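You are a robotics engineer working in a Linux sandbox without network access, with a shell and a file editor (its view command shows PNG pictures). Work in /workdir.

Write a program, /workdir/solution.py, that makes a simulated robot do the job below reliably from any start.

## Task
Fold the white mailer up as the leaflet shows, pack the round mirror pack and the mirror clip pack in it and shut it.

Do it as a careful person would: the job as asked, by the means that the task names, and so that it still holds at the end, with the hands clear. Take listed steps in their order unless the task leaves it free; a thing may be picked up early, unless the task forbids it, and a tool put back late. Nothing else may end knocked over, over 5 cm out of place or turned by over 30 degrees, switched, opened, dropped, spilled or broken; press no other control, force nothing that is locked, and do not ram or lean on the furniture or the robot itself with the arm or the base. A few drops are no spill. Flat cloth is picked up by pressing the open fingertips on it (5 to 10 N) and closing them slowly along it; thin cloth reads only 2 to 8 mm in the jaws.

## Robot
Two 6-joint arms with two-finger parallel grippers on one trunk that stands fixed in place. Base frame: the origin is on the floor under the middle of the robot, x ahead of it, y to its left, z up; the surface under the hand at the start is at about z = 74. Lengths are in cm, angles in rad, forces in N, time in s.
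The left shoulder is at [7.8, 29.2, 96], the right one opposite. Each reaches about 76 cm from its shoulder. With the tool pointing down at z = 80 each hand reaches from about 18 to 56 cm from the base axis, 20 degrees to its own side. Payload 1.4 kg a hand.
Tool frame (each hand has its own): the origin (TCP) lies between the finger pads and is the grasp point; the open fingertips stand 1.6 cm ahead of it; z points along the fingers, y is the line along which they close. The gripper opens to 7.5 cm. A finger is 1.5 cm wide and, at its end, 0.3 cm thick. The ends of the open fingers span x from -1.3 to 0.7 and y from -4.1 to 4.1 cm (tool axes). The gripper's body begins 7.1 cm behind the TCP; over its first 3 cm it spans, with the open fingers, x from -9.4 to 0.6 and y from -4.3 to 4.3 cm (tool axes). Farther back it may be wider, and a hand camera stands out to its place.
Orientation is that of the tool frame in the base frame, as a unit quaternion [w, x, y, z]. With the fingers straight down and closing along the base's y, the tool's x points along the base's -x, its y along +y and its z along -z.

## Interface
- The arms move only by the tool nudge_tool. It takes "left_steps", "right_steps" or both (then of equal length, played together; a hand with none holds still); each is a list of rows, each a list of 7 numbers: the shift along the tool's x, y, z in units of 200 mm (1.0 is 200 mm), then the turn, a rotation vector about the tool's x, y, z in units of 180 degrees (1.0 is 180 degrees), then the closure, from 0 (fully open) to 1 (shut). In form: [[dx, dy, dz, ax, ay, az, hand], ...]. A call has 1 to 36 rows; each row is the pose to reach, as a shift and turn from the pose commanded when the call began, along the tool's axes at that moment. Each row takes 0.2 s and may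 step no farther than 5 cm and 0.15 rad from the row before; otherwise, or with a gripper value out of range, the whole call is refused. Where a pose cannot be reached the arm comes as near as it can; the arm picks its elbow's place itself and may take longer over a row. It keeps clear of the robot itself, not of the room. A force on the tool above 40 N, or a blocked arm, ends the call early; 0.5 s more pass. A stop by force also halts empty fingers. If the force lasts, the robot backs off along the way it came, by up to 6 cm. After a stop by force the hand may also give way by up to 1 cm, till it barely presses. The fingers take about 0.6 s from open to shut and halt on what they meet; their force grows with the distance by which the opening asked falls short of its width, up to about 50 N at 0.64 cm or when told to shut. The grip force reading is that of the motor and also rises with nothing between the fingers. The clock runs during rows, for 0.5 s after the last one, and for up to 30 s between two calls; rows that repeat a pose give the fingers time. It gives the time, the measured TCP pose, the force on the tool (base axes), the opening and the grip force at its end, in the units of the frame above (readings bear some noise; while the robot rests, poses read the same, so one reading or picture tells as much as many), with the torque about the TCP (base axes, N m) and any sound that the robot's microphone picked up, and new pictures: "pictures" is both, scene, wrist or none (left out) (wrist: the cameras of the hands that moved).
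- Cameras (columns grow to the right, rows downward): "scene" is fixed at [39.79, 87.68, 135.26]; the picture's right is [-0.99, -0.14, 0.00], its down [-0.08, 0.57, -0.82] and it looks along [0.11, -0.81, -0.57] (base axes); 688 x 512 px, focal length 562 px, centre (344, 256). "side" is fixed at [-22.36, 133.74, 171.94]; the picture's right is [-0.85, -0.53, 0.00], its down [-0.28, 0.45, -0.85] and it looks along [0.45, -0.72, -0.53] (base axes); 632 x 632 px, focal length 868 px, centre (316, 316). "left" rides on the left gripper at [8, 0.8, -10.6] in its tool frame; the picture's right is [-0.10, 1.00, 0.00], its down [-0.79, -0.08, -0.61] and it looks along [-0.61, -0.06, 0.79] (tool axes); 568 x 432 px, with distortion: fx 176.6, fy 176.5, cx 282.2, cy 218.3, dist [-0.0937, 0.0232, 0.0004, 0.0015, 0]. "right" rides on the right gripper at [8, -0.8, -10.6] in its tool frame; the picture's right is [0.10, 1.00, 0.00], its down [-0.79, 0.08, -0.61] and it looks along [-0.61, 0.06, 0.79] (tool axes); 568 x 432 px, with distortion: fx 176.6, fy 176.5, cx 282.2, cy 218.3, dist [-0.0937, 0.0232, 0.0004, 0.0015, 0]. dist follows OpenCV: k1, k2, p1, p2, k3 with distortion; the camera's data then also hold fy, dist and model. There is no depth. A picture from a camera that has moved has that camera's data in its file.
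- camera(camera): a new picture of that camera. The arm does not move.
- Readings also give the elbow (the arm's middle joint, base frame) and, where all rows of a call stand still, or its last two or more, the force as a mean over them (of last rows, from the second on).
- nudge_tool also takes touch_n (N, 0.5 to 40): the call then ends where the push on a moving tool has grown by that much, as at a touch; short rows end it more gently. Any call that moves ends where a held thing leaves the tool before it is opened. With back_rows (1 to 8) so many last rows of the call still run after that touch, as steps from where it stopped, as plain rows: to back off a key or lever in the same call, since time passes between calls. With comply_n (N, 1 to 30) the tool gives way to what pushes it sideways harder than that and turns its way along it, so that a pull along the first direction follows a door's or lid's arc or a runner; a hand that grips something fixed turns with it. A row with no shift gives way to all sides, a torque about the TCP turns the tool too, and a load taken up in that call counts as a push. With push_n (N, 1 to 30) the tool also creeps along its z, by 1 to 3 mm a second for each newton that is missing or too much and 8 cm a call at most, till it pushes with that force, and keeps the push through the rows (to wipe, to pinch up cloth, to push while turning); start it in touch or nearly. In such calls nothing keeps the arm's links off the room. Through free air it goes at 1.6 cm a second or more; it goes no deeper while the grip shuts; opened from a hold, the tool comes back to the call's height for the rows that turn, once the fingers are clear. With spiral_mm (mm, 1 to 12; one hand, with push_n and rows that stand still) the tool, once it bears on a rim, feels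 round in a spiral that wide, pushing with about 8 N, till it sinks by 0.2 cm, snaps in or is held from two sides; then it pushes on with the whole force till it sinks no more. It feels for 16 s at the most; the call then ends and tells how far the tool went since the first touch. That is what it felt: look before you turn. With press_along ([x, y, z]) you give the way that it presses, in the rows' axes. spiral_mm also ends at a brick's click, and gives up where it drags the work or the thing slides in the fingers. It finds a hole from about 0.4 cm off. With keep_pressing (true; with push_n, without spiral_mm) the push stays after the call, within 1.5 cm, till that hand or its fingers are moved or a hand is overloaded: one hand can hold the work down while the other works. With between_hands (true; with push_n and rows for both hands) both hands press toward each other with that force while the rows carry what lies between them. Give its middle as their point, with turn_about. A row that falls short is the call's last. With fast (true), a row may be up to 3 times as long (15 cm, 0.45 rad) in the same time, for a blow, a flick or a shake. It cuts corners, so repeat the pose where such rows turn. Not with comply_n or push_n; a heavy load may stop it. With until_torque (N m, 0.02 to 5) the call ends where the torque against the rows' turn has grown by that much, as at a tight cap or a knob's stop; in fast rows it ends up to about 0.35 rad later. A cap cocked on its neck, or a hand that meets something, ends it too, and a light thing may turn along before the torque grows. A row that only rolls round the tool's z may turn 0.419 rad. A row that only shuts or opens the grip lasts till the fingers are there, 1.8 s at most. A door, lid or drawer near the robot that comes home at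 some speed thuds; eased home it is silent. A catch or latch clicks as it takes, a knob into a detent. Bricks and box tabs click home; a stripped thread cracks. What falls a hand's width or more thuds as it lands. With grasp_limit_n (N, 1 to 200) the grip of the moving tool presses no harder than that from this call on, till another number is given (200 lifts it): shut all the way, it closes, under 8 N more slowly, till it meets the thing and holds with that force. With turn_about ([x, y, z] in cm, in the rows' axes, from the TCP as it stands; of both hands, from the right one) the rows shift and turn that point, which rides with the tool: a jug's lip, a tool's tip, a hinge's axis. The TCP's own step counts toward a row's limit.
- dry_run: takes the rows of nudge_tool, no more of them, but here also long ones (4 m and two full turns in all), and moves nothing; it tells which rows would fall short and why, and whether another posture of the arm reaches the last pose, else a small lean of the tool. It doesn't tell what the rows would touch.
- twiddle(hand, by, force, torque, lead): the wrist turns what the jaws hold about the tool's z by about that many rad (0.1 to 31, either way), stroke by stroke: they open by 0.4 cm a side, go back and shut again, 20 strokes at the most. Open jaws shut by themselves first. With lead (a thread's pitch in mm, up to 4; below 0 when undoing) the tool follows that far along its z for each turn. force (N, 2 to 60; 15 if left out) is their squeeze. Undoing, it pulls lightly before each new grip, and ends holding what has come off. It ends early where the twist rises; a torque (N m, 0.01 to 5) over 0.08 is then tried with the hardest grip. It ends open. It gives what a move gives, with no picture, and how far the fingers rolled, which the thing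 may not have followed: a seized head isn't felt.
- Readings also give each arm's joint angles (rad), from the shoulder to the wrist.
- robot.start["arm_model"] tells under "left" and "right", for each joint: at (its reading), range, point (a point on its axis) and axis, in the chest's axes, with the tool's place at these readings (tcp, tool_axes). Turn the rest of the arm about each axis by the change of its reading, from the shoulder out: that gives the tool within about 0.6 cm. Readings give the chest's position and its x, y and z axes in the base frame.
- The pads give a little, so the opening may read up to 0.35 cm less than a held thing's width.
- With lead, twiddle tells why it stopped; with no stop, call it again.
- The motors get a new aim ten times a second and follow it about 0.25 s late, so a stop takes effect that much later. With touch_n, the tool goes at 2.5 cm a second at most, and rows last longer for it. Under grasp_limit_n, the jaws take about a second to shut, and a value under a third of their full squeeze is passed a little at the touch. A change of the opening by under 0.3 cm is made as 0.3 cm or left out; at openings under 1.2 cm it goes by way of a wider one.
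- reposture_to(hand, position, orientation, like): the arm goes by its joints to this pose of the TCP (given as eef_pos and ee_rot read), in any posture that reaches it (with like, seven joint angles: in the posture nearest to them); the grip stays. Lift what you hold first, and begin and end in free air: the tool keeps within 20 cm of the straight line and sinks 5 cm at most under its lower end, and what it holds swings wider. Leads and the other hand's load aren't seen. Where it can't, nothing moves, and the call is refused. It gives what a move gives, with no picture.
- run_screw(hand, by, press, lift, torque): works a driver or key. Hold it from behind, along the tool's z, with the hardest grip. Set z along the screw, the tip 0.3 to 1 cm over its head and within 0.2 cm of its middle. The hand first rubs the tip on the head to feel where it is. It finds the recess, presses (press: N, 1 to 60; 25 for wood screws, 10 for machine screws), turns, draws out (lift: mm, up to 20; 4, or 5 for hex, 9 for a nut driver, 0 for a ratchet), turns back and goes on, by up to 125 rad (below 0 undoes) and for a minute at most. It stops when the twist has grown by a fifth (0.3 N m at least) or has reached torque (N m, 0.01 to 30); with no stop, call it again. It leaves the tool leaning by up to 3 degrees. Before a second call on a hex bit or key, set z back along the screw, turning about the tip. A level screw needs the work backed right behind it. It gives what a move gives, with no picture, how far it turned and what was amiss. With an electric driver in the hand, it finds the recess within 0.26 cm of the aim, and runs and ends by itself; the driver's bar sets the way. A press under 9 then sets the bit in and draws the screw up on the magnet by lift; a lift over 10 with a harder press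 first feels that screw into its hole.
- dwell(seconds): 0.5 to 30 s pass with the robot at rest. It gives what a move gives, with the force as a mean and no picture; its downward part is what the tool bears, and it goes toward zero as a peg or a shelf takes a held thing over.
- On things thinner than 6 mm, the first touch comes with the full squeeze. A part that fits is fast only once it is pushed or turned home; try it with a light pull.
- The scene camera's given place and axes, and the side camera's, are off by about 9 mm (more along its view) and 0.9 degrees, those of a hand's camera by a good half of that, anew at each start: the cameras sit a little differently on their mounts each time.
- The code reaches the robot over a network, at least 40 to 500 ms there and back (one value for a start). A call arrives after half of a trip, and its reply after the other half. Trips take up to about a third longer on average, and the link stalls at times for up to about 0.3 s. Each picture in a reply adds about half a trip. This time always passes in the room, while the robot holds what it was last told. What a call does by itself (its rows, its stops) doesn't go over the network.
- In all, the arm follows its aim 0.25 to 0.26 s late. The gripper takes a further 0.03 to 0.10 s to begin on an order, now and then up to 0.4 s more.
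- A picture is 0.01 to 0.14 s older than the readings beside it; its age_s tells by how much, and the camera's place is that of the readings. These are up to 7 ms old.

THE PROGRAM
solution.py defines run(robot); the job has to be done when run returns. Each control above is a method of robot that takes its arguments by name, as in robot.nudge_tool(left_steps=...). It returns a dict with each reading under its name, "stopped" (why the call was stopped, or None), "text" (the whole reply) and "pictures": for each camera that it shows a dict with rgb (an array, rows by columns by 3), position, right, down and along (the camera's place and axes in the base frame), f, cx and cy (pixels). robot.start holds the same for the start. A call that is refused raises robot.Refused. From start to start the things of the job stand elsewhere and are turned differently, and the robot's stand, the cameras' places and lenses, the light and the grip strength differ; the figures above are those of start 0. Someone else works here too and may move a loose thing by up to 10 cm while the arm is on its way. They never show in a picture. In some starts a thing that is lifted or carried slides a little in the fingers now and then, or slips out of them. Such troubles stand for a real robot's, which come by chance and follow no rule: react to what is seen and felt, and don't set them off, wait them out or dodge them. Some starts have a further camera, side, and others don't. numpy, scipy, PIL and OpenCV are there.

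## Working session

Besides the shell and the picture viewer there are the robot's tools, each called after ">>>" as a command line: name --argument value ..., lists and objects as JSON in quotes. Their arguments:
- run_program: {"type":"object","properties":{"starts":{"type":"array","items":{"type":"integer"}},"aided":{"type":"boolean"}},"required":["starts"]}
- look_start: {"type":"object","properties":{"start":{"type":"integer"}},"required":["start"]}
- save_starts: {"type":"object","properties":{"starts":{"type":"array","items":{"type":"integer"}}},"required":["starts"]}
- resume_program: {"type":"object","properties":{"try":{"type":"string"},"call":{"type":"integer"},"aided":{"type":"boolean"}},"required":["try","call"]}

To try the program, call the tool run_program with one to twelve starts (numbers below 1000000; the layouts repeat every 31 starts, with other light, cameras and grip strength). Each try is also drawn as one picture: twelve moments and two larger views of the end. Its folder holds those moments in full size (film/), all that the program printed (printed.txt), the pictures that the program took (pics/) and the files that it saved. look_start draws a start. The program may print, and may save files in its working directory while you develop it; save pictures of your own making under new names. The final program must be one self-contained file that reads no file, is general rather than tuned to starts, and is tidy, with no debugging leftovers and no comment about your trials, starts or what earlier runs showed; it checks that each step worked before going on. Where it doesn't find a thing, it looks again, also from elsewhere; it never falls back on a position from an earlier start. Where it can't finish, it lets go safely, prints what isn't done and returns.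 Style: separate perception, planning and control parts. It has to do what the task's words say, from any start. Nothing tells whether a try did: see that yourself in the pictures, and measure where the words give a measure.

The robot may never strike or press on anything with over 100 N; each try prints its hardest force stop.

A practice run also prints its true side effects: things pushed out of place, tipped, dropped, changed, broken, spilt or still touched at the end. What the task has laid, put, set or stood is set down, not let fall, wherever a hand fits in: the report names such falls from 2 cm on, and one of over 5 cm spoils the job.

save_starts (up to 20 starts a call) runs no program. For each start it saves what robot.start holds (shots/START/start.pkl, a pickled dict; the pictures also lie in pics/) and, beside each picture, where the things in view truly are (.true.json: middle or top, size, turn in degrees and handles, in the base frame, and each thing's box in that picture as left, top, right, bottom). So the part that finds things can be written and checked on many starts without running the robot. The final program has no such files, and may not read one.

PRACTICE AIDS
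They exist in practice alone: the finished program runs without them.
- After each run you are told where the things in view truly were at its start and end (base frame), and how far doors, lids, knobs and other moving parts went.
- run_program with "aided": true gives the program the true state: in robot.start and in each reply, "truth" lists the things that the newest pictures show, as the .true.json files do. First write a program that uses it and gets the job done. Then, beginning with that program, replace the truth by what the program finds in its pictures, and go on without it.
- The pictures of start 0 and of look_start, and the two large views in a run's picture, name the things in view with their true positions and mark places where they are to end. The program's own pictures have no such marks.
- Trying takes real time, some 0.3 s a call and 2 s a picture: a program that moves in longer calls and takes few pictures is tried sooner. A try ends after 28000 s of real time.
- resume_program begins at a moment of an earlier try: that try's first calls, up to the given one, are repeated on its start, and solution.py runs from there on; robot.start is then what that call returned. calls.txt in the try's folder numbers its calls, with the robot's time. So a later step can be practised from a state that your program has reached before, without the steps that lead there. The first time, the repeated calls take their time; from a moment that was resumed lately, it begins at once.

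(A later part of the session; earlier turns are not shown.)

```bash
cd /workdir && cat src/2_*.py
```

```text
# ======================================================================================
# Perception
# ======================================================================================

def camera_pose(picture):
    axes = np.array([picture['right'], picture['down'], picture['along']]).T
    return pose(Rotation.from_matrix(axes).as_matrix(), picture['position'])


class View:
    """A hand camera's picture, where it was taken from, and which pixels the robot hides."""

    def __init__(self, picture, camera, solids):
        self.camera = camera
        self.focal, self.centre = vec(picture['f'], picture['fy']), vec(picture['cx'], picture['cy'])
        self.distortion = picture['dist']
        red, green, blue = np.log(cv2.GaussianBlur(picture['rgb'].astype(np.float32), (0, 0), 0.7) + 3).transpose(2, 0, 1)
        self.warmth, self.redness, self.shade = red - blue, red - green, (red + green + blue) / 3
        self.shape = self.shade.shape
        hidden = np.zeros(self.shape, np.uint8)
        for solid in solids:
            uv, ahead = self.project(solid)
            if ahead.sum() > 2:
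                cv2.fillConvexPoly(hidden, cv2.convexHull(uv[ahead].astype(np.int32)), 1)
        self.clear = cv2.dilate(hidden, np.ones((9, 9), np.uint8)) == 0
        # Wood is much warmer in colour than white card, in light and in shadow alike.
        lit = self.clear & (self.shade > np.percentile(self.shade[self.clear], 60) - 0.4)
        self.wood_warmth = np.median(self.warmth[lit & (self.warmth > np.percentile(self.warmth[lit], 92) - 0.22)])
        wood = lit & (np.abs(self.warmth - self.wood_warmth) < 0.08)
        self.wood_redness, self.wood_shade = np.median(self.redness[wood]), np.median(self.shade[wood])
        self.whiteness = np.clip((self.wood_warmth - 0.25 - self.warmth) / 0.12, -1, 1) * self.clear

    def project(self, points):
        """Pixels of base-frame points, and which of them lie well in front of the camera."""
        local = (points - self.camera[:3, 3]) @ self.camera[:3, :3]
        depth = np.maximum(local[..., 2], 0.25 * np.linalg.norm(local[..., :2], axis=-1) + 1e-6)
        x, y = local[..., 0] / depth, local[..., 1] / depth
        k1, k2, p1, p2, k3 = self.distortion
        r = x * x + y * y
        radial = 1 + k1 * r + k2 * r * r + k3 * r ** 3
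        bent = np.stack([x * radial + 2 * p1 * x * y + p2 * (r + 2 * x * x),
                         y * radial + p1 * (r + 2 * y * y) + 2 * p2 * x * y], -1)
        return bent * self.focal + self.centre, local[..., 2] >= depth

    def onto_plane(self, uv, z):
        """The point at height z that a pixel shows."""
        matrix = np.array([[self.focal[0], 0, self.centre[0]], [0, self.focal[1], self.centre[1]], [0, 0, 1]])
        x, y = cv2.undistortPoints(np.array([[uv]], float), matrix, np.array(self.distortion))[0, 0]
        ray = self.camera[:3, :3] @ vec(x, y, 1)
        return self.camera[:3, 3] + ray * (z - self.camera[2, 3]) / min(ray[2], -1e-3)

    @staticmethod
    def sample(image, uv):
        return map_coordinates(image, [uv[..., 1], uv[..., 0]], order=1, mode='nearest')

    def shows(self, uv):
        column, row = np.round(np.moveaxis(uv, -1, 0)).astype(int)
        inside = (row > 1) & (row < self.shape[0] - 2) & (column > 1) & (column < self.shape[1] - 2)
        return inside & self.clear[row * inside, column * inside]


# ---- The table seen from above -------------------------------------------------------

CELL = 0.5
GRID_X, GRID_Y = np.meshgrid(np.arange(0, 100, CELL), np.arange(-75, 75, CELL), indexing='ij')
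GRID = np.stack([GRID_X, GRID_Y], -1)


def from_above(view, table):
    """Maps over GRID: seen at all, whiteness, and bare wood."""
    uv, ahead = view.project(np.dstack([GRID, np.full(GRID_X.shape, table)]))
    seen = ahead & view.shows(uv) & (np.linalg.norm(GRID - view.camera[:2, 3], axis=-1) < 65)
    wood = ((np.abs(view.sample(view.warmth, uv) - view.wood_warmth) < 0.22)
            & (np.abs(view.sample(view.redness, uv) - view.wood_redness) < 0.1)
            & (view.sample(view.shade, uv) > view.wood_shade - 0.75))
    return seen, view.sample(view.whiteness, uv) * seen, wood & seen


def footprint(frame, points, margin=0.0):
    """Which table points (x, y) the flat blank covers."""
    local = (points - frame[:2, 3]) @ frame[:2, :2]
    return np.any([within(name, local, margin) for name in PANELS], axis=0)


def find_blank(view, table):
    """The flat blank's frame, by matching its shape to the white parts of the table."""
    whiteness = from_above(view, table)[1][::2, ::2].astype(np.float32)
    reach = 38
    whiteness = cv2.copyMakeBorder(whiteness, *[reach] * 4, cv2.BORDER_CONSTANT, value=0)
    points = np.stack(np.meshgrid(*[np.arange(-reach, reach + 1.0)] * 2, indexing='ij'), -1)
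    best = (-np.inf, None)
    for heading in range(-180, 180, 4):
        inside = footprint(planar(0, 0, heading), points, 0.2).astype(np.uint8)
        template = 2.0 * inside - cv2.dilate(inside, np.ones((9, 9), np.uint8))
        scores = cv2.matchTemplate(whiteness, template.astype(np.float32), cv2.TM_CCORR)
        i, j = np.unravel_index(scores.argmax(), scores.shape)
        if scores[i, j] > best[0]:
            best = (scores[i, j], planar(*GRID[2 * i, 2 * j], heading, table))
    return Mailer(best[1])


# ---- The mailer's edges in a picture ---------------------------------------------------

def sample_outlines():
    """Points along all outlines: panel index, place, outward normal, and whether it is a cut."""
    rows = []
    for index, (name, panel) in enumerate(PANELS.items()):
        neighbours = [n for n in PANELS if n == panel.parent or PANELS[n].parent == name]
        for a, b in zip(panel.outline, np.roll(panel.outline, -1, 0)):
            length = np.linalg.norm(b - a)
            along = (b - a) / length
            outward = vec(along[1], -along[0])
            for step in np.arange(0.45, length - 0.4, 0.6):
                p = a + step * along
                in_thumb_notch = name == 'front' and p[0] < -13 and abs(p[1]) < 1.4
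                on_tab = name.endswith('inner') and abs(p[1]) > 24.5 and 2 < abs(p[0]) < 5
                if not in_thumb_notch and not on_tab:
                    rows.append((index, *p, *outward, not any(within(n, p + 0.1 * outward) for n in neighbours)))
    rows = np.array(rows)
    flat = np.zeros(len(rows))
    return rows[:, 0].astype(int), np.c_[rows[:, 1:3], flat], np.c_[rows[:, 3:5], flat], rows[:, 5] > 0


RIM_PANEL, RIM_POINT, RIM_NORMAL, RIM_CUT = sample_outlines()
CARRIES = np.array([[name in carried_by(crease) for crease in CREASES] for name in PANELS])
SKYLINE, BROWN_CUT, STEP = range(3)     # card before the table, a cut that faces us, card before card
Edges = namedtuple('Edges', 'panel point uv normal kind')


def world_frames(mailer):
    return mailer.frame @ np.array(list(panel_frames(mailer.angles).values()))


def first_hit(frames, eye, points, skip):
    """Where the rays from the eye to the points first meet a panel, as a share of their length."""
    nearest = np.full(len(points), np.inf)
    for index, name in enumerate(PANELS):
        to_panel = inverse(frames[index])
        origin, rays = apply(to_panel, eye), (points - eye) @ frames[index][:3, :3]
        share = (CARD / 2 - origin[2]) / np.where(np.abs(rays[:, 2]) < 1e-9, 1e-9, rays[:, 2])
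        hit = (share > 0) & (skip != index) & within(name, origin + share[:, None] * rays, 0.1)
        nearest = np.where(hit, np.minimum(nearest, share), nearest)
    return nearest


def expected_edges(view, mailer, panels=None):
    """The edges that a view should show of the mailer."""
    chosen = np.ones(len(RIM_PANEL), bool) if panels is None else np.isin(
        RIM_PANEL, [list(PANELS).index(name) for name in panels])
    panel, cut = RIM_PANEL[chosen], RIM_CUT[chosen]
    frames, eye = world_frames(mailer), view.camera[:3, 3]
    R = frames[panel, :3, :3]
    middle = np.einsum('nij,nj->ni', R, RIM_POINT[chosen] + CARD / 2 * UP) + frames[panel, :3, 3]
    outward, sight = np.einsum('nij,nj->ni', R, RIM_NORMAL[chosen]), eye - middle
    distance = np.linalg.norm(sight, axis=1)
    sight /= distance[:, None]
    squareness = (sight * R[:, :, 2]).sum(1)
    face = R[:, :, 2] * np.sign(squareness)[:, None]
    point = middle + CARD / 2 * face
    along = cross(face, outward)
    across = cross(along, sight) * np.sign((cross(along, sight) * outward).sum(1))[:, None]
    across /= np.linalg.norm(across, axis=1)[:, None] + 1e-9
    band = np.maximum((sight * outward).sum(1), 0) * CARD
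    visible = first_hit(frames, eye, point - 0.15 * outward, panel) > 1 - 0.25 / distance
    beyond = first_hit(frames, eye, point + (band + 0.35)[:, None] * across, panel)
    kind = np.where(np.isinf(beyond), SKYLINE, np.where(cut & (band > 0.12), BROWN_CUT, STEP))
    point = np.where(((kind == SKYLINE) & (band > 0))[:, None], middle, point)
    uv, ahead = view.project(point)
    tangent = view.project(point + 0.05 * along)[0] - uv
    normal = np.c_[-tangent[:, 1], tangent[:, 0]] / (np.linalg.norm(tangent, axis=1)[:, None] + 1e-9)
    normal *= np.sign(((view.project(point + 0.05 * across)[0] - uv) * normal).sum(1))[:, None]
    distinct = (kind == SKYLINE) | (cut & ((kind == BROWN_CUT) | (beyond > 1 + 1.0 / distance)))
    keep = (visible & ahead & distinct & (beyond > 1 - 0.6 / distance) & view.shows(uv)
            & (np.abs((along * sight).sum(1)) < 0.97) & ((np.abs(squareness) > 0.08) | (kind == SKYLINE)))
    return Edges(panel[keep], point[keep], uv[keep], normal[keep], kind[keep])


def edge_strength(view, edges, offsets):
    """How much like the expected edge the picture looks at offsets along each normal (1: quite)."""
    line = edges.uv[:, None] + offsets[None, :, None] * edges.normal[:, None]
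    outside, inside = line + 1.5 * edges.normal[:, None], line - 1.5 * edges.normal[:, None]
    warmer = view.sample(view.warmth, outside) - view.sample(view.warmth, inside)
    lighter = view.sample(view.shade, outside) - view.sample(view.shade, inside)
    kind = edges.kind[:, None]
    strength = np.where(kind == SKYLINE, warmer / 0.25,
                        np.where(kind == BROWN_CUT, (warmer - 0.5 * lighter) / 0.3, np.abs(lighter) / 0.25))
    return strength * view.shows(line)


def match_edges(view, edges, reach):
    """The offset of the best edge within `reach` pixels of each expected one, and its strength."""
    offsets = np.arange(-reach - 0.5, reach + 0.6, 0.5)
    strength = edge_strength(view, edges, offsets)
    peak = (strength[:, 1:-1] >= strength[:, :-2]) & (strength[:, 1:-1] >= strength[:, 2:])
    merit = np.minimum(strength[:, 1:-1], 1.2) * peak * (1 - 0.4 * (offsets[1:-1] / reach) ** 2)
    rows, best = np.arange(len(merit)), merit.argmax(1) + 1
    before, at, after = (strength[rows, best + k] for k in (-1, 0, 1))
    shift = np.clip(0.5 * (before - after) / np.minimum(before - 2 * at + after, -1e-6), -0.5, 0.5)
    return offsets[best] + 0.5 * shift, at * peak[rows, best - 1]


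def refine(views, mailer, slack, reaches, camera_slack=(0.004, 0.12), place_slack=(3.0, 10.0)):
    """Fits the mailer's place, the creases in `slack` and the cameras' poses to the edges seen.

    The slacks are the expected errors. The views' cameras are corrected in place."""
    spread = np.r_[place_slack[0], place_slack[0], place_slack[1], [slack.get(c, 1e-3) for c in CREASES],
                   np.tile(np.repeat(camera_slack, 3), len(views))]
    first_camera, moved = 3 + len(CREASES), np.zeros(len(spread))
    for reach in reaches:
        frames = world_frames(mailer)[1:]
        hinges = np.array([apply(F, PANELS[c].hinge) for F, c in zip(frames, CREASES)])
        axes = np.array([F[:3, :3] @ PANELS[c].axis for F, c in zip(frames, CREASES)])
        rows, misses = [], []
        for k, view in enumerate(views):
            edges = expected_edges(view, mailer)
            offset, strength = match_edges(view, edges, reach)
            slope = np.stack([((view.project(edges.point + 0.01 * e)[0] - edges.uv) * edges.normal).sum(1) / 0.01
                              for e in np.eye(3)], 1)
            J = np.zeros((len(slope), len(spread)))
            J[:, :2] = slope @ mailer.frame[:3, :2]
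            J[:, 2] = np.radians(cross(edges.point - mailer.frame[:3, 3], slope)[:, 2])
            J[:, 3:first_camera] = np.radians(
                (cross(edges.point[:, None] - hinges, slope[:, None]) * axes).sum(2)) * CARRIES[edges.panel]
            J[:, first_camera + 6 * k:first_camera + 6 * k + 6] = -np.c_[
                cross(edges.point - view.camera[:3, 3], slope) @ view.camera[:3, :3], slope @ view.camera[:3, :3]]
            rows.append(J[strength > 0.45])
            misses.append(offset[strength > 0.45])
        J, miss, step = np.vstack(rows), np.concatenate(misses), np.zeros(len(spread))
        for scale in np.geomspace(reach, max(0.6, reach / 6), 6):
            weight = 1 / (1 + ((miss - J @ step) / scale) ** 2) ** 2 / 1.5 ** 2
            step = np.linalg.solve(J.T @ (J * weight[:, None]) + np.diag(spread ** -2.0),
                                   J.T @ (weight * miss) - moved / spread ** 2)
        moved += step
        mailer = mailer.shifted(*step[:3]).folded({c: mailer[c] + d for c, d in zip(CREASES, step[3:])})
        for k, view in enumerate(views):
            view.camera = view.camera @ twist(step[first_camera + 6 * k:])
    return mailer


def support(views, mailer, panels=None):
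    """How many of the expected edge points are found, and how many were expected."""
    found = expected = 0
    for view in views:
        edges = expected_edges(view, mailer, panels)
        offset, strength = match_edges(view, edges, 3)
        found += int(((strength > 0.45) & (np.abs(offset) < 1.5)).sum())
        expected += len(offset)
    return found, expected


def locate_camera(view, blank, reaches=(24, 16, 10, 6, 3, 3)):
    """Corrects a view's camera against the flat blank; tells whether that worked."""
    refine([view], blank, {}, reaches, camera_slack=(0.2, 6.0), place_slack=(1e-4, 1e-4))
    found, expected = support([view], blank)
    return found > 70 and found > 0.6 * expected


def sight_blank(view, guess=None):
    """The camera's pose in the flat blank's frame, or None."""
    camera = view.camera
    for search in [False] * (guess is not None) + [True]:
        blank = find_blank(view, TABLE) if search else guess
        found = locate_camera(view, blank)
        located, view.camera = view.camera, camera
        if found:
            return inverse(blank.frame) @ located
    return None


def guess_blank(views):
    """The flat blank's place as far as the uncalibrated cameras tell it, or None."""
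    for view in views:
        camera = sight_blank(view)
        if camera is not None:
            frame = view.camera @ inverse(camera)
            return Mailer(planar(*frame[:2, 3], heading_of(frame), TABLE))
    return None


def track(views, mailer, outcome):
    return mailer.folded(outcome)


def calibrate(arms, sightings, blank):
    """Fits the arms' errors and the blank's place to sightings (hand, joints, camera in the blank's frame)."""
    size = len(Arm.SPREAD)
    spread = np.r_[Arm.SPREAD, Arm.SPREAD, 5, 5, 15, 0.1]

    def split(x):
        return {'left': x[:size], 'right': x[size:2 * size]}, blank.frame @ planar(*x[2 * size:])

    def misfit(x):
        errors, frame = split(x * spread)
        off = [inverse(arms[hand].camera(q, errors[hand])) @ frame @ camera for hand, q, camera in sightings]
        return np.r_[np.ravel([np.r_[E[:3, 3] / 0.08, cv2.Rodrigues(E[:3, :3])[0][:, 0] / 0.005] for E in off]), x]

    fit = least_squares(misfit, np.zeros(len(spread)), loss='soft_l1', diff_step=None, max_nfev=40)
    errors, frame = split(fit.x * spread)
    for hand in HANDS:
        arms[hand].errors = errors[hand]
    return Mailer(frame), np.median(np.abs(fit.fun[:6 * len(sightings)]))


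# ---- The table's edge, free places and the packs -------------------------------------------

def find_table_edge(views, blank):
    """The x of the table's near edge: the last line before the blank on which the views show a step."""
    table, steps = blank.frame[2, 3], [[] for _ in GRID_X]
    bare = ~footprint(blank.frame, GRID, 1.5)
    for view in views:
        uv, ahead = view.project(np.dstack([GRID, np.full(GRID_X.shape, table)]))
        seen = ahead & view.shows(uv) & bare & (np.abs(GRID_Y - view.camera[1, 3]) < 40)
        looks = np.stack([view.sample(image, uv) for image in (view.shade, view.warmth, view.redness)], -1)
        for i in range(1, len(GRID_X) - 1):
            steps[i].append(np.abs(looks[i + 1] - looks[i - 1]).sum(-1)[seen[i + 1] & seen[i - 1]])
    steps = [np.concatenate(row or [[]]) for row in steps]
    strength = np.array([np.percentile(row, 30) if len(row) > 40 else 0 for row in steps])
    lines = (strength > 0.15) & (strength >= np.roll(strength, -1)) & (GRID_X[:, 0] < blank.frame[0, 3] - WALL)
    return GRID_X[lines, 0].max(initial=0)


def free_ground(views, table, edge):
    """Map over GRID of the bare table top."""
    seen, _, wood = np.sum([from_above(view, table) for view in views], axis=0)
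    return (wood > 0.4 * seen) & (GRID_X > edge)


BEARINGS = np.array([(np.cos(a), np.sin(a)) for a in np.radians(np.arange(0, 360, 15))])
Sighting = namedtuple('Sighting', 'frame misfit share')


def pack_corners(pack):
    return block(*((-pack.size[0] / 2, pack.size[0] / 2, -pack.size[1] / 2, pack.size[1] / 2, z)
                   for z in (0, pack.size[2])), (2, 2, 2))


def pack_blobs(view, pack):
    """The pixels of each patch that has a pack's colour, with the label on it; the largest first."""
    redder = view.redness - view.wood_redness
    depth = -0.13 - redder if pack.colour == 'teal' else 1.3 * np.minimum(redder, (view.warmth - view.wood_warmth) / 2)
    depth = depth * view.clear * (view.shade > view.wood_shade - 2.2)
    count, patches = cv2.connectedComponents(cv2.dilate((depth > 0.09).astype(np.uint8), np.ones((3, 3), np.uint8)))
    whites = cv2.connectedComponents((view.whiteness > -0.5).astype(np.uint8) * view.clear * (depth < 0.09))[1]
    sizes, blobs = np.bincount(whites.ravel()), []
    for k in np.flatnonzero(np.bincount(patches[depth > 0.28], minlength=count) > 12):
        patch = (patches == k) & (depth > 0.09)
        beside = np.unique(whites[cv2.dilate(patch.astype(np.uint8), np.ones((7, 7), np.uint8)) > 0])
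        label = np.isin(whites, beside[sizes[beside] < 2.5 * patch.sum()])
        blobs.append(np.argwhere(patch | cv2.dilate(label.astype(np.uint8), np.ones((2, 2), np.uint8)))[:, ::-1])
    return sorted(blobs, key=len, reverse=True)[:4]


def fit_pack(view, pack, blob, level, hidden):
    """Lays the pack's outline round a blob. Where it is hidden, the outline may reach beyond the blob."""
    corners, extent = pack_corners(pack), (blob @ BEARINGS.T).max(0) + 0.2
    middle = view.onto_plane(blob.mean(0), level + pack.size[2] / 2)
    scale = np.linalg.norm(middle - view.camera[:3, 3]) / view.focal[0]

    def outline(x):
        points = apply(planar(*x, level), corners)
        reach = view.project(points)[0] @ BEARINGS.T
        return (reach.max(0) - extent) * scale, points[reach.argmax(0)]

    def misfit(x):
        excess, points = outline(x)
        return excess * np.where((excess > 0) & hidden(points), 0.05, 1)

    starts = sorted((vec(*middle[:2], a) for a in range(0, 180, 15)), key=lambda x: np.abs(misfit(x)).sum())
    fit = min((least_squares(misfit, x, loss='soft_l1', f_scale=0.15, x_scale=(1, 1, 15), max_nfev=20)
               for x in starts[:4]), key=lambda fit: fit.cost)
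    return Sighting(planar(*fit.x, level), np.abs(fit.fun).mean(), 1 - hidden(outline(fit.x)[1]).mean())


def find_pack(views, pack, mailer):
    """The best sighting of a pack, on the table or on the mailer, or None."""
    frames, best = world_frames(mailer), (np.inf, None)
    for view in views:
        eye = view.camera[:3, 3]

        def hidden(points):
            return ~view.shows(view.project(points)[0]) | (first_hit(frames, eye, points + 0.4 * UP, 0) < 0.99)

        for blob in pack_blobs(view, pack):
            spot = view.onto_plane(blob.mean(0), mailer.frame[2, 3] + 1)
            in_tray = within('floor', apply(inverse(mailer.frame), spot))
            sighting = fit_pack(view, pack, blob, mailer.frame[2, 3] + CARD * in_tray, hidden)
            distance = np.linalg.norm(spot - eye)
            doubt = sighting.misfit + distance / 100 + 1.5 * (1 - sighting.share)
            if sighting.misfit < 0.1 + distance / 150 and sighting.share > 0.3 and distance < 75 and doubt < best[0]:
                best = (doubt, sighting)
    return best[1]
```

```bash
cd /workdir && cat src/3_*.py
```

```text
# ======================================================================================
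# Planning
#
# Routes are lists of waypoints in the mailer's frame. They are laid out for the left hand at
# work, with the right one helping; the control part mirrors them for the other side.
# ======================================================================================

@dataclass(frozen=True)
class Waypoint:
    """Brings a point of the tool to p (then on by shift); what is None stays as it is."""
    p: np.ndarray = None
    R: np.ndarray = None
    opening: float = None
    point: np.ndarray = field(default_factory=TIP.copy)
    shift: np.ndarray = field(default_factory=ZERO.copy)
    force: np.ndarray = field(default_factory=ZERO.copy)
    torque: np.ndarray = field(default_factory=ZERO.copy)
    speed: float = 3.0          # cm a row
    rows: int = 0               # spread over at least so many rows

    def but(self, *offset, **changes):
        return replace(self, **{'p': self.p + offset, **changes} if offset else changes)

    def pushing(self, force, flex=0.08):
        """With a force, and aimed ahead by what the arm bends under it (cm/N)."""
        return replace(self, p=self.p + flex * force, force=force)


def by(*shift, **rest):
    return Waypoint(shift=vec(*shift), **rest)


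def leaning(yaw=0, toward=0, tilt=0):
    """Fingers down and turned by yaw, then swung by tilt toward a bearing."""
    return turn(turn(UP, toward) @ EY, -tilt) @ turn(UP, yaw) @ DOWN


def pointing(bearing, dip):
    """Fingers toward a bearing and below the horizontal by dip, the camera under them."""
    return turn(UP, bearing) @ turn(EY, dip - 90) @ DOWN


def tool_axes(fingers_along, jaws_along):
    z = fingers_along / np.linalg.norm(fingers_along)
    y = jaws_along - z * (jaws_along @ z)
    y = y / np.linalg.norm(y)
    return np.c_[cross(y, z), y, z]


def sin(degrees):
    return np.sin(np.radians(degrees))


def cos(degrees):
    return np.cos(np.radians(degrees))


def fingertip(side, opening, x=TIP[0]):
    """The end of the finger on the tool's +y (side > 0) or -y side."""
    return vec(x, np.sign(side) * opening / 2, TIP[2])


def touching(frame, name, spot, R, shape=np.vstack(fingers(0)), inside=False):
    """Where the fingertips are when the fingers' shape just touches a panel's outer (or inner) face."""
    p = apply(frame, (*spot, 0))
    points = apply(inverse(frame) @ placing(TIP, p, R), shape)
    heights = np.r_[0, points[within(name, points, 0.05), 2]]
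    return p + frame[:3, 2] * (CARD - heights.min() if inside else -heights.max())


def pressing(spot, R, force, height):
    """Shut fingers come down on the card and hold it against the table."""
    p = vec(*spot, 0)
    return [Waypoint(p + height * UP, R, 0), Waypoint(p + 1.2 * UP, speed=1.3), Waypoint(p, speed=0.4),
            Waypoint(force=-force * UP, speed=1)]


def letting_up(height):
    return [Waypoint(speed=1), by(0, 0, height)]


# ---- Where the hands wait and look from, and where the mailer has to stand ---------------------

STANDBY = Waypoint(vec(-6, 20, 17), pointing(0, 75), 0)
ASIDE = Waypoint(vec(33, 40, 16), pointing(0, 66), 0)     # in the robot's frame
SEARCH_TOUR = [ASIDE] + [Waypoint(vec(*p), pointing(bearing, dip), 0) for p, bearing, dip in (
    ((34, 18, 18), -20, 70), ((34, 48, 14), 40, 70), ((46, 34, 16), 0, 60), ((24, 45, 16), 70, 90))]
CALIBRATION_TOUR = [Waypoint(vec(*p), leaning(*lean), 0) for p, lean in (
    ((0, 8, 13), (0, 0, 0)), ((0, 8, 12), (-70, -60, 15)), ((3, 0, 7), (-45, -45, 30)), ((-4, 2, 7), (30, -60, 15)),
    ((5, 14, 7), (50, 0, 20)), ((-2, 16, 7), (-30, 0, 0)), ((-6, 12, 9), (-90, -90, 25)), ((8, 6, 9), (0, -20, 25)))]


class Station(namedtuple('Station', 'x y heading slack')):
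    def frame(self, table):
        return planar(self.x, self.y, self.heading, table)

    def holds(self, mailer):
        offset = (*(mailer.frame[:2, 3] - self[:2]), wrap(heading_of(mailer.frame) - self.heading))
        return (np.abs(offset) <= self.slack).all()


def front_overhangs(edge):
    """With a far table edge the front wall is taken from below instead of being levered up."""
    return edge > 28.5


def plan_stations(edge):
    """A place within the arms' reach for each kind of work, given the x of the table's near edge."""
    far = max(0, edge - 29)
    front = edge + 9.5 if front_overhangs(edge) else max(40.5, edge + 16)
    return {'back': Station(np.interp(edge, (24, 26, 29, 32), (33.5, 34.5, 35, 37)), 6.5 + 0.67 * far, 2.7 * far,
                            (1.7, 1.5, 4)),
            'front': Station(front, 1 + 1.2 * max(0, front - 40.5), 0, (1.2, 1.7, 4)),
            'sweep': Station(front, 1 + 1.2 * max(0, front - 40.5), 0, (2.5, 3, 7)),
            'tray': Station(39.8, 0, 0, (1.7, 2.5, 5)),
            'lid flaps': Station(40.5, 0, 0, (2.5, 3, 6)),
            'tuck': Station(42, -2, 20, (2.5, 2.5, 4)),
            'shut': Station(np.clip(edge + 10, 38, 41), -3, 90, (2, 2.5, 5))}


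def drag_grips(mailer, goal):
    """Ways to press on the two outer walls, far apart for leverage; the most upright first."""
    level = turn(UP, -heading_of(mailer.frame))
    x = -2 if mailer['back'] > 20 else np.clip(34 - min(mailer.frame[0, 3], goal[0, 3]), -2, 5)
    return [{role: Waypoint(vec(x, 14.5 * s, 0), level @ leaning(yaw * s, yaw * s, tilt)) for role, s in SIGN.items()}
            for yaw, tilt in ((-88, 5), (-80, 15), (-70, 25), (-60, 35))]


# ---- Lifting a flap that lies flat -----------------------------------------------------

Flap = namedtuple('Flap', 'hinge outward length lean lift room squeeze')
WING_FLAP = Flap(vec(20.5, WING_CREASE, 0), EY, WING_END - WING_CREASE, 30, 45, 0.5, 12)
FRONT_FLAP = Flap(vec(-HALF_DEPTH, 4, 0), -EX, WALL, 20, 36, 0.8, 16)
INNER_FLAP = Flap(vec(0, INNER_CREASE, 0), EY, INNER_END - INNER_CREASE, 16, 37, 0.7, 16)


def astride(outward, lean, tip_over=1.5):
    """Jaws across a flap, the hand leaning along its crease and a little over its hinge."""
    along, jaws = (EX, EY) if abs(outward[1]) > 0.5 else (-EY, EX)
    return turn(cross(UP, outward), tip_over) @ tool_axes(along * sin(lean) - UP * cos(lean), jaws)


def flap_pivot(flap, R, point, p, force):
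    """The hand tips over about the finger that stands on the hinge, so the other one lifts the edge."""
    angles = [3, *np.linspace(0, flap.lift, int(flap.lift / 6) + 2)[1:]]
    return [Waypoint(p, turn(cross(flap.outward, UP), a) @ R, point=point, force=force, speed=0.25 if a < 4 else 1.3)
            for a in angles]


# ---- The back wall, by the lid's wing as a handle ----------------------------------------

def wing_handle(back, lid, wing, swivel, out=0.0, above=0.0):
    frame = panel_frames({'back': back, 'lid': lid, 'left wing': wing})['left wing']
    R = frame[:3, :3] @ tool_axes(vec(sin(swivel), -cos(swivel), 0), -UP)
    return Waypoint(apply(frame, (19.2, 12, CARD / 2 + above)) - out * R[:, 2], R)


def wing_scoop():
    """The lower finger slides under the lifted wing."""
    handle = wing_handle(0, 0, 30, wing_swivel(0), above=1.2)
    lower = fingertip(-handle.R[2, 1], 3.8)
    return [Waypoint(vec(18, 19, 7), handle.R, 3.75, lower), Waypoint(vec(19.5, 17, 3), point=lower),
            Waypoint(vec(19.5, 16.5, 0.7), point=lower, speed=1), Waypoint(vec(19.5, 13.6, 0.7), point=lower, speed=0.7),
            handle.but(speed=0.7)]


def wing_loaded(back, lid, wing, swivel, wall_moment, lid_moment):
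    """The handle with the wrench that bends the wall's and the lid's creases by these moments."""
    push = (wall_moment - lid_moment) / (WALL / 100)
    torque = (push * 0.058 * cos(lid) - lid_moment) * EY
    return wing_handle(back, lid, wing, swivel).pushing(push * vec(-sin(back), 0, cos(back)), 0.06).but(
        torque=torque, speed=1)


def wing_swivel(back):
    return np.interp(back, (0, 100), (14, -28))


def wing_approach(mailer):
    """The open jaws come round a wing that stands clear of the table."""
    state = mailer['back'], mailer['lid'], mailer['left wing'], wing_swivel(mailer['back'])
    return [wing_handle(*state, out=7).but(0, 0, 3, opening=5), wing_handle(*state, out=7), wing_handle(*state).but(speed=1)]


def back_wall_overfold(start, top):
    """Up with the lid straight, then on beyond upright with the lid bent back."""
    up = [wing_loaded(a, 3, np.interp(a, (40, 100), (30, 10)), wing_swivel(a), 0.1 + a / 300, 0.05 + a / 600)
          for a in (15, 30, 45, 60, 75, 90, 102) if a > start]
    return up + [wing_loaded(a, 105 - a, 6, -28, 0.1 + a / 350, (105 - a) / 220) for a in (115, 128, top)]


def back_wall_return():
    return [wing_loaded(*state, 0) for state in ((140, -38, 6, -28, 0.3), (120, -32, 8, -28, 0.15),
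                                                 (100, -25, 10, -25, 0), (88, -22, 10, -22, 0))]


# ---- The front wall ----------------------------------------------------------------------

def front_edge(start, angle, share=1.0, depth=1.1, out=0.0, speed=1.0):
    """The outer finger behind the front wall's free edge, which lies `depth` up the finger."""
    tip_over, opening, push, pull = (np.interp(angle, (10, 45, 65, 85, 105, 125, 145), row) for row in (
        (22, 22, 20, 15, 10, 5, 5), (7.5, 7.5, 6, 4.9, 4.9, 4.9, 4.9), (3, 4, 5.5, 6.5, 7.5, 8, 9), (3, 2, 2, 4, 4, 2, 0)))
    up, normal = vec(-cos(angle), 0, sin(angle)), vec(sin(angle), 0, cos(angle))
    slope = max(angle, 90 - tip_over)
    p = vec(-HALF_DEPTH - out, 3.5, CARD / 2) + WALL * up - CARD / 2 * normal - depth * vec(-cos(slope), 0, sin(slope))
    force = share * (push * np.clip((angle - start) / 15, 0, 1) * normal - pull * up)
    waypoint = Waypoint(p, astride(-EX, 33, tip_over), opening, fingertip(-1, opening, 0.3), speed=speed)
    waypoint = waypoint.pushing(force, 0.06)
    return waypoint.but(0, 0, max(0.0, 0.3 - waypoint.p[2])) if angle > 90 else waypoint


def front_wall_sweep(start, top):
    """The way in under the edge, the overfold and the way back."""
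    approach = [front_edge(start, start, 0, -5, 1.2, 3), front_edge(start, start, 0, -2, 1.2, 2),
                front_edge(start, start, 0, 1, 0.8, 0.7)]
    fold = [front_edge(start, start, speed=0.4), front_edge(start, start + 4, speed=0.3)]
    fold += [front_edge(start, a, speed=0.6 if a < 40 else 1) for a in np.linspace(start + 15, top, 6)]
    back = [front_edge(start, top * part, share) for part, share in ((0.88, 0.5), (0.74, 0.1), (0.6, 0), (0.48, 0))]
    return approach, fold, back


def front_wall_ease(angle):
    """Shut fingers push the front wall back out from inside."""
    R = astride(-EX, 25, 0)
    p = touching(panel_frames({'front': angle})['front'], 'front', (-11.8, 6), R, inside=True)
    start = Waypoint(p + 3.5 * EX, R, 0)
    return [start.but(0, 0, 6), start.but(speed=1.5), Waypoint(p, speed=0.8), start.but(speed=1), start.but(0, 0, 6)]


# ---- Ears and side walls -----------------------------------------------------------------

EAR_STATIONS = (-45, 0, 60, 135)
EAR_LEANS = {'front': ((55, 0, 15), (58, -15, 16), (60, -70, 15), (55, -100, 12)),
             'back': ((40, -80, 40), (60, -90, 35), (65, -90, 28), (60, -45, 22))}


def ear_fold(mailer, wall, top):
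    """Shut fingers sweep an ear in, well beyond square. Gives the fold and the way back."""
    name, behind = f'left {wall} ear', wall == 'back'
    start = mailer[name]

    def at(angle, share=1.0, off=0.0, speed=1.2):
        frame = panel_frames({'front': 86, 'back': 85, name: angle})[name]
        R = leaning(*(np.interp(angle, EAR_STATIONS, column) for column in np.transpose(EAR_LEANS[wall])))
        spot = (9.85 if behind else -9.85, EAR_CREASE + np.interp(angle, EAR_STATIONS, (4.8, 4.8, 4.4, 3.9)))
        force = share * (0.4 + 1.4 * (angle - start) / (140 - start)) * frame[:3, 2]
        return Waypoint(touching(frame, name, spot, R) - off * frame[:3, 2], R, 0, speed=speed).pushing(force)

    first, last = at(start, 0, 1.2, 1.5), at(top / 2, 0, 0.7)
    approach = ([first.but(-7, 6.5, 6, speed=3), first.but(0, 4.5, 0)] if behind
                else [first.but(0, 0, 7, speed=3), first.but(0, 0, 4.5)])
    fold = [at(angle) for angle in np.linspace(start + 10, top, 12)]
    return approach + [first] + fold, [at(top * 0.85, 0.5), at(top * 0.68, 0), last, last.but(-2 * behind, 2, 7)]


def ear_handle(mailer, wall, angle):
    """The jaws on an ear that is folded in, with its wall at this angle."""
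    up = EX if wall == 'back' else -EX
    frame = panel_frames({**mailer.angles, wall: angle})[f'left {wall} ear']
    R = frame[:3, :3] @ tool_axes(-up - (0.5 if wall == 'back' else -0.15) * EY, -UP)
    return Waypoint(apply(frame, 11.2 * up + vec(0, EAR_CREASE + 3.8, CARD / 2)), R)


def over_side_wall(tilt):
    return turn(EY, -8) @ leaning(0, -90, tilt)


def side_wall_roll(mailer):
    """The inner finger rolls the inner wall over, while the outer one keeps the outer wall upright."""
    start = mailer['left top'] + mailer['left inner']
    route = []
    for outer, bend, radius, tilt, widest in (
            (0, start, 5.2, 50, 0), (3, start + 20, 5.2, 50, 0), (10, 58, 5.2, 45, 0), (24, 74, 5.1, 40, 2),
            (43, 86, 5, 35, 5), (62, 98, 5, 30, 7.4), (75, 116, 4.9, 24, 7.4), (80, 140, 4.8, 17, 7.4),
            (83, 163, 4.6, 10, 7.4)):
        top = bend * (0.25 + 0.25 * (bend / 180) ** 2)
        frames = panel_frames({'left outer': outer, 'left top': top, 'left inner': bend - top})
        R, wall = over_side_wall(tilt), frames['left outer']
        p = touching(frames['left inner'], 'left inner', (-0.5, INNER_CREASE + radius), R, fingers(0)[1])
        opening = np.clip((apply(wall, (0, 12, 0)) - p) @ wall[:3, 2] / (R[:, 1] @ wall[:3, 2]), 0, widest) if widest else 0
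        push = (9 + 0.07 * bend) / radius
        force = -push * wall[:3, 1] if bend < 125 else vec(0, -1.5, -push * sin(bend))
        route.append(Waypoint(p, R, opening, fingertip(-1, opening), speed=1).pushing(force))
    under = route[0].but(0, 0, max(0.0, 0.6 - route[0].p[2]))
    return [under.but(0, 4, 5, speed=3), under.but(0, 2.5, 0), under] + route[1:]


# ---- The packs ---------------------------------------------------------------------------

GRASP_POINT = vec(-0.6, 0, 0.9)
PACK_SEATS = {'round mirror pack': (0.8, 4.3), 'mirror clip pack': (0.8, -3.7)}


def is_packed(pack, frame, mailer):
    """Whether a pack lies on the tray's floor, clear of the wings' way and of the strip behind the front wall."""
    x, y, _ = apply(inverse(mailer.frame) @ frame, pack_corners(pack)).T
    return x.min() > -2.9 and x.max() < HALF_DEPTH and np.abs(y).max() < 9.1


def work_area(frames):
    """Map over GRID of what the mailer sweeps between these frames, and the hands beside it."""
    swept = [footprint(between(a, b, u, ZERO), GRID, 6.5) for a, b in zip(frames, frames[1:]) for u in np.linspace(0, 1, 5)]
    beside = (GRID_X > 30) & (np.abs(GRID_Y) < 42)
    return np.any(swept, axis=0) | beside | ((GRID_X > 43) & (GRID_Y > 0) & (GRID_Y < 50))


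def cell_of(p):
    return tuple(np.clip(np.round((p[:2] - GRID[0, 0]) / CELL).astype(int), 0, np.array(GRID_X.shape) - 1))


def parking_spot(ground, taken, here, shoulder):
    """The handiest free spot that a pack can be carried to in a straight line, or None."""
    ground = ground | (np.linalg.norm(GRID - here[:2], axis=-1) < 7.5) & ground.any(1)[:, None]
    ground = cv2.morphologyEx(ground.astype(np.uint8), cv2.MORPH_CLOSE, np.ones((4, 4), np.uint8))
    room = CELL * cv2.distanceTransform(ground, cv2.DIST_L2, 5)
    reach = np.linalg.norm(GRID - shoulder[:2], axis=-1)
    cost = np.linalg.norm(GRID - here[:2], axis=-1) + np.maximum(reach - 32, 0) - 2 * np.minimum(room, 9)
    usable = (room > 5) & ~taken & (reach > 20) & (reach < 42) & (GRID_X > 25)
    for spot in GRID[usable][np.argsort(cost[usable])]:
        if all(room[cell_of(p)] > 3 for p in np.linspace(here[:2], spot, 12)):
            return spot
    return None


def grasp_axes(pack, frame, shoulder):
    """Tool orientations with the jaws across a pack's width: upright ones first, then leaning outward."""
    period = 90 if pack.size[0] - pack.size[1] < 0.5 else 180
    outward = np.degrees(np.arctan2(*(frame[:2, 3] - shoulder[:2])[::-1]))
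    handy = outward - 30
    yaws = sorted(handy + wrap(heading_of(frame) - handy, period) + vec(-1, 0, 1) * period, key=lambda a: abs(a - handy))
    return [(yaw, leaning(yaw, outward, tilt)) for tilt in (0, 8, 16, 24, 32) for yaw in yaws if abs(yaw - outward) < 112]


def hovering(p, R):
    return Waypoint(p + 7.5 * UP, R, SPAN, GRASP_POINT)


def reaching_for(p, R):
    """Open jaws come down round a pack that lies at p."""
    grasp = Waypoint(p + 1.1 * UP, R, SPAN, GRASP_POINT)
    return [grasp.but(0, 0, 2, speed=1.5), grasp.but(speed=0.6)]


def setting_down(p, R):
    seat = Waypoint(p + 1.1 * UP, R, point=GRASP_POINT)
    return [seat.but(0, 0, 1.5, speed=1.5), seat.but(speed=0.4, force=-2 * UP)]


# ---- The tuck flap and the wings -----------------------------------------------------------

def lid_frames(rise, tuck=0.0):
    """The frames with the lid `rise` above shut."""
    return panel_frames({'back': 91, 'lid': 89 - rise, 'tuck': tuck})


def rise_of(mailer):
    return 180 - mailer['back'] - mailer['lid']


def tuck_handle(rise, tuck, out=0.0):
    frame = lid_frames(rise, tuck)['tuck']
    R = frame[:3, :3] @ tool_axes(vec(-sin(18), -cos(18), 0), -UP)
    return Waypoint(apply(frame, (TUCK_CREASE + 3.8, 6, CARD / 2)) - out * R[:, 2], R)


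def tuck_loaded(rise, tuck, share=1.0):
    """The handle with the wrench that bends the tuck's crease and leaves the lid's alone."""
    moment = share * np.interp(tuck, (0, 15, 120), (0.04, 0.18, 0.42))
    lid, handle = lid_frames(rise)['lid'], tuck_handle(rise, tuck)
    force = -moment / 0.13 * lid[:3, 2]
    lever = handle.p - apply(lid, (TUCK_CREASE, 0, CARD / 2))
    return handle.but(force=force, torque=(-moment - cross(lever, force)[1] / 100) * EY, speed=1.3)


def tuck_crease(mailer, top):
    """The jaws take the tuck flap from the side. Gives the approach, the fold and the way back."""
    rise, start = rise_of(mailer), mailer['tuck']
    near = tuck_handle(rise, start, 7)
    approach = [Waypoint(near.p - 7 * EX, pointing(-60, 35), 6), near, tuck_handle(rise, start).but(speed=1.2)]
    fold = [tuck_loaded(*state) for state in ((99, 20), (99, 45), (103, 70), (109, top)) if state[1] > start]
    return approach, fold, [tuck_loaded(106, top - 17, 0.4), tuck_loaded(104, 0.6 * top, 0)]


def wing_grip(lid, wing, out=0.0):
    frame = panel_frames({'back': 89, 'lid': lid, 'left wing': wing})['left wing']
    R = frame[:3, :3] @ tool_axes(vec(-sin(25), -cos(25), 0), -UP)
    return Waypoint(apply(frame, (20.3, 11.6, CARD / 2)) - out * R[:, 2], R)


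def wing_crease(mailer):
    """The jaws take the wing and turn it forward. Gives the approach, the fold and the way back."""
    lid, start = 91 - rise_of(mailer), mailer['left wing']
    p = wing_grip(lid, start).p
    R = turn(EY, np.clip(1 - lid, -10, 10)) @ pointing(-76 + 0.7 * start, 25)
    approach = [Waypoint(p - 8 * R[:, 2] + vec(-5, 0, 3), pointing(-60, 40), 5.25), Waypoint(p - 7 * R[:, 2], R),
                Waypoint(p, speed=1.2), wing_grip(-10, max(22, start)).but(opening=1.9, speed=1)]
    fold = [wing_grip(-3, a).but(torque=0.001 * a * UP, speed=1.5) for a in np.linspace(max(35, start), 102, 5)]
    return approach, fold, [wing_grip(-3, a).but(speed=2) for a in (90, 75, 60)]


def wing_flatten(mailer, top):
    """The front finger sweeps the wing on and pinches it against the lid. Gives the fold and the way back."""
    lid, start = 91 - rise_of(mailer), mailer['left wing']
    R = turn(EY, np.clip(1 - lid, -10, 10)) @ pointing(-78, 21)

    def at(angle, share=1.0, out=0.0):
        frame = panel_frames({'back': 89, 'lid': lid, 'left wing': angle})['left wing']
        opening = np.interp(angle, (0, 60, 100, 130, 180), (3, 5.8, 5.6, 3.9, 0.6))
        p = apply(frame, (20.3, WING_CREASE + 4.2, -np.interp(angle, (0, 60, 110), (0.5, 0.3, 0)))) + out * EY
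        force = -share * np.interp(angle, (50, 70, 110, 140, 170), (0.3, 1.2, 2.2, 1.5, 0)) * EY
        return Waypoint(p, R, opening, fingertip(-R[0, 1], opening), speed=1).pushing(force)

    fold = [at(start, 0, 7).but(speed=3), at(start, 0, 1.2), at(start + 10)]
    fold += [at(a) for a in (80, 95, 115, 135, 155, top) if a > start + 10]
    return fold, [at(a, 0) for a in (150, 130, 110, 95)] + [at(90, 0, 7)]


# ---- Shutting the lid: the mailer stands sideways, its lid toward the left hand ----------------

def from_behind(dip):
    return turn(UP, 180) @ pointing(0, dip)


def sideways(frame):
    return bool(heading_of(frame) > 50)


def over_the_top():
    """The left hand's way from the front wall to behind the upright lid."""
    R = pointing(-120, 65)
    return [Waypoint(vec(-8, 6, 18), R, 0), Waypoint(vec(-6, 11, 27), R), Waypoint(vec(16, 11, 27), R, 0)]


def lid_push(start, rise, share=1.0):
    R = turn(UP, 15) @ from_behind(np.interp(rise, (0, 110), (72, 16)))
    frame = lid_frames(rise)['lid']
    force = share * np.interp(rise, (0, start - 15, start), (3.5, 1.3, 0)) * frame[:3, 2]
    return Waypoint(touching(frame, 'lid', (23, 0), R), R, 0, speed=1.2).pushing(force)


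def wall_stop(wall, spot):
    """Open jaws against the outside of the front or the back wall, so that the box cannot slide."""
    R = pointing(0, 38) if wall == 'front' else from_behind(36)
    return Waypoint(touching(panel_frames({wall: 90})[wall], wall, (spot, 0), R, np.vstack(fingers(SPAN))),
                    R, SPAN, speed=1)


def lid_corner(rise, tuck, lean=22, dip=None):
    """One finger on the tuck flap and one on the lid; with dip, the one on the lid alone."""
    frames = lid_frames(rise, tuck)
    on_tuck, on_lid = apply(frames['tuck'], (TUCK_CREASE + 4, 0, 0)), apply(frames['lid'], (TUCK_CREASE - 4, 0, 0))
    span, both = on_lid - on_tuck, dip is None
    if both:
        dip = min(90 - np.degrees(np.arctan2(span[2], span[0])), np.interp(rise, (36, 60), (90, 70)))
    R = turn(EY, dip - 90) @ turn(UP, -90) @ turn(EY, -lean) @ DOWN
    opening = min(np.linalg.norm(span), SPAN) if both else SPAN
    force = frames['lid'][:3, 2] * np.interp(rise, (0, 35, 55), (4, 1.5, 0))
    force = force + both * 0.06 * max(tuck - 50, 0) * frames['tuck'][:3, 2]
    finger = fingertip(-R[0, 1] if both else R[0, 1], opening, 0.45)
    return Waypoint(on_tuck if both else on_lid, R, opening, finger, speed=0.8).pushing(force, 0.06)
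```

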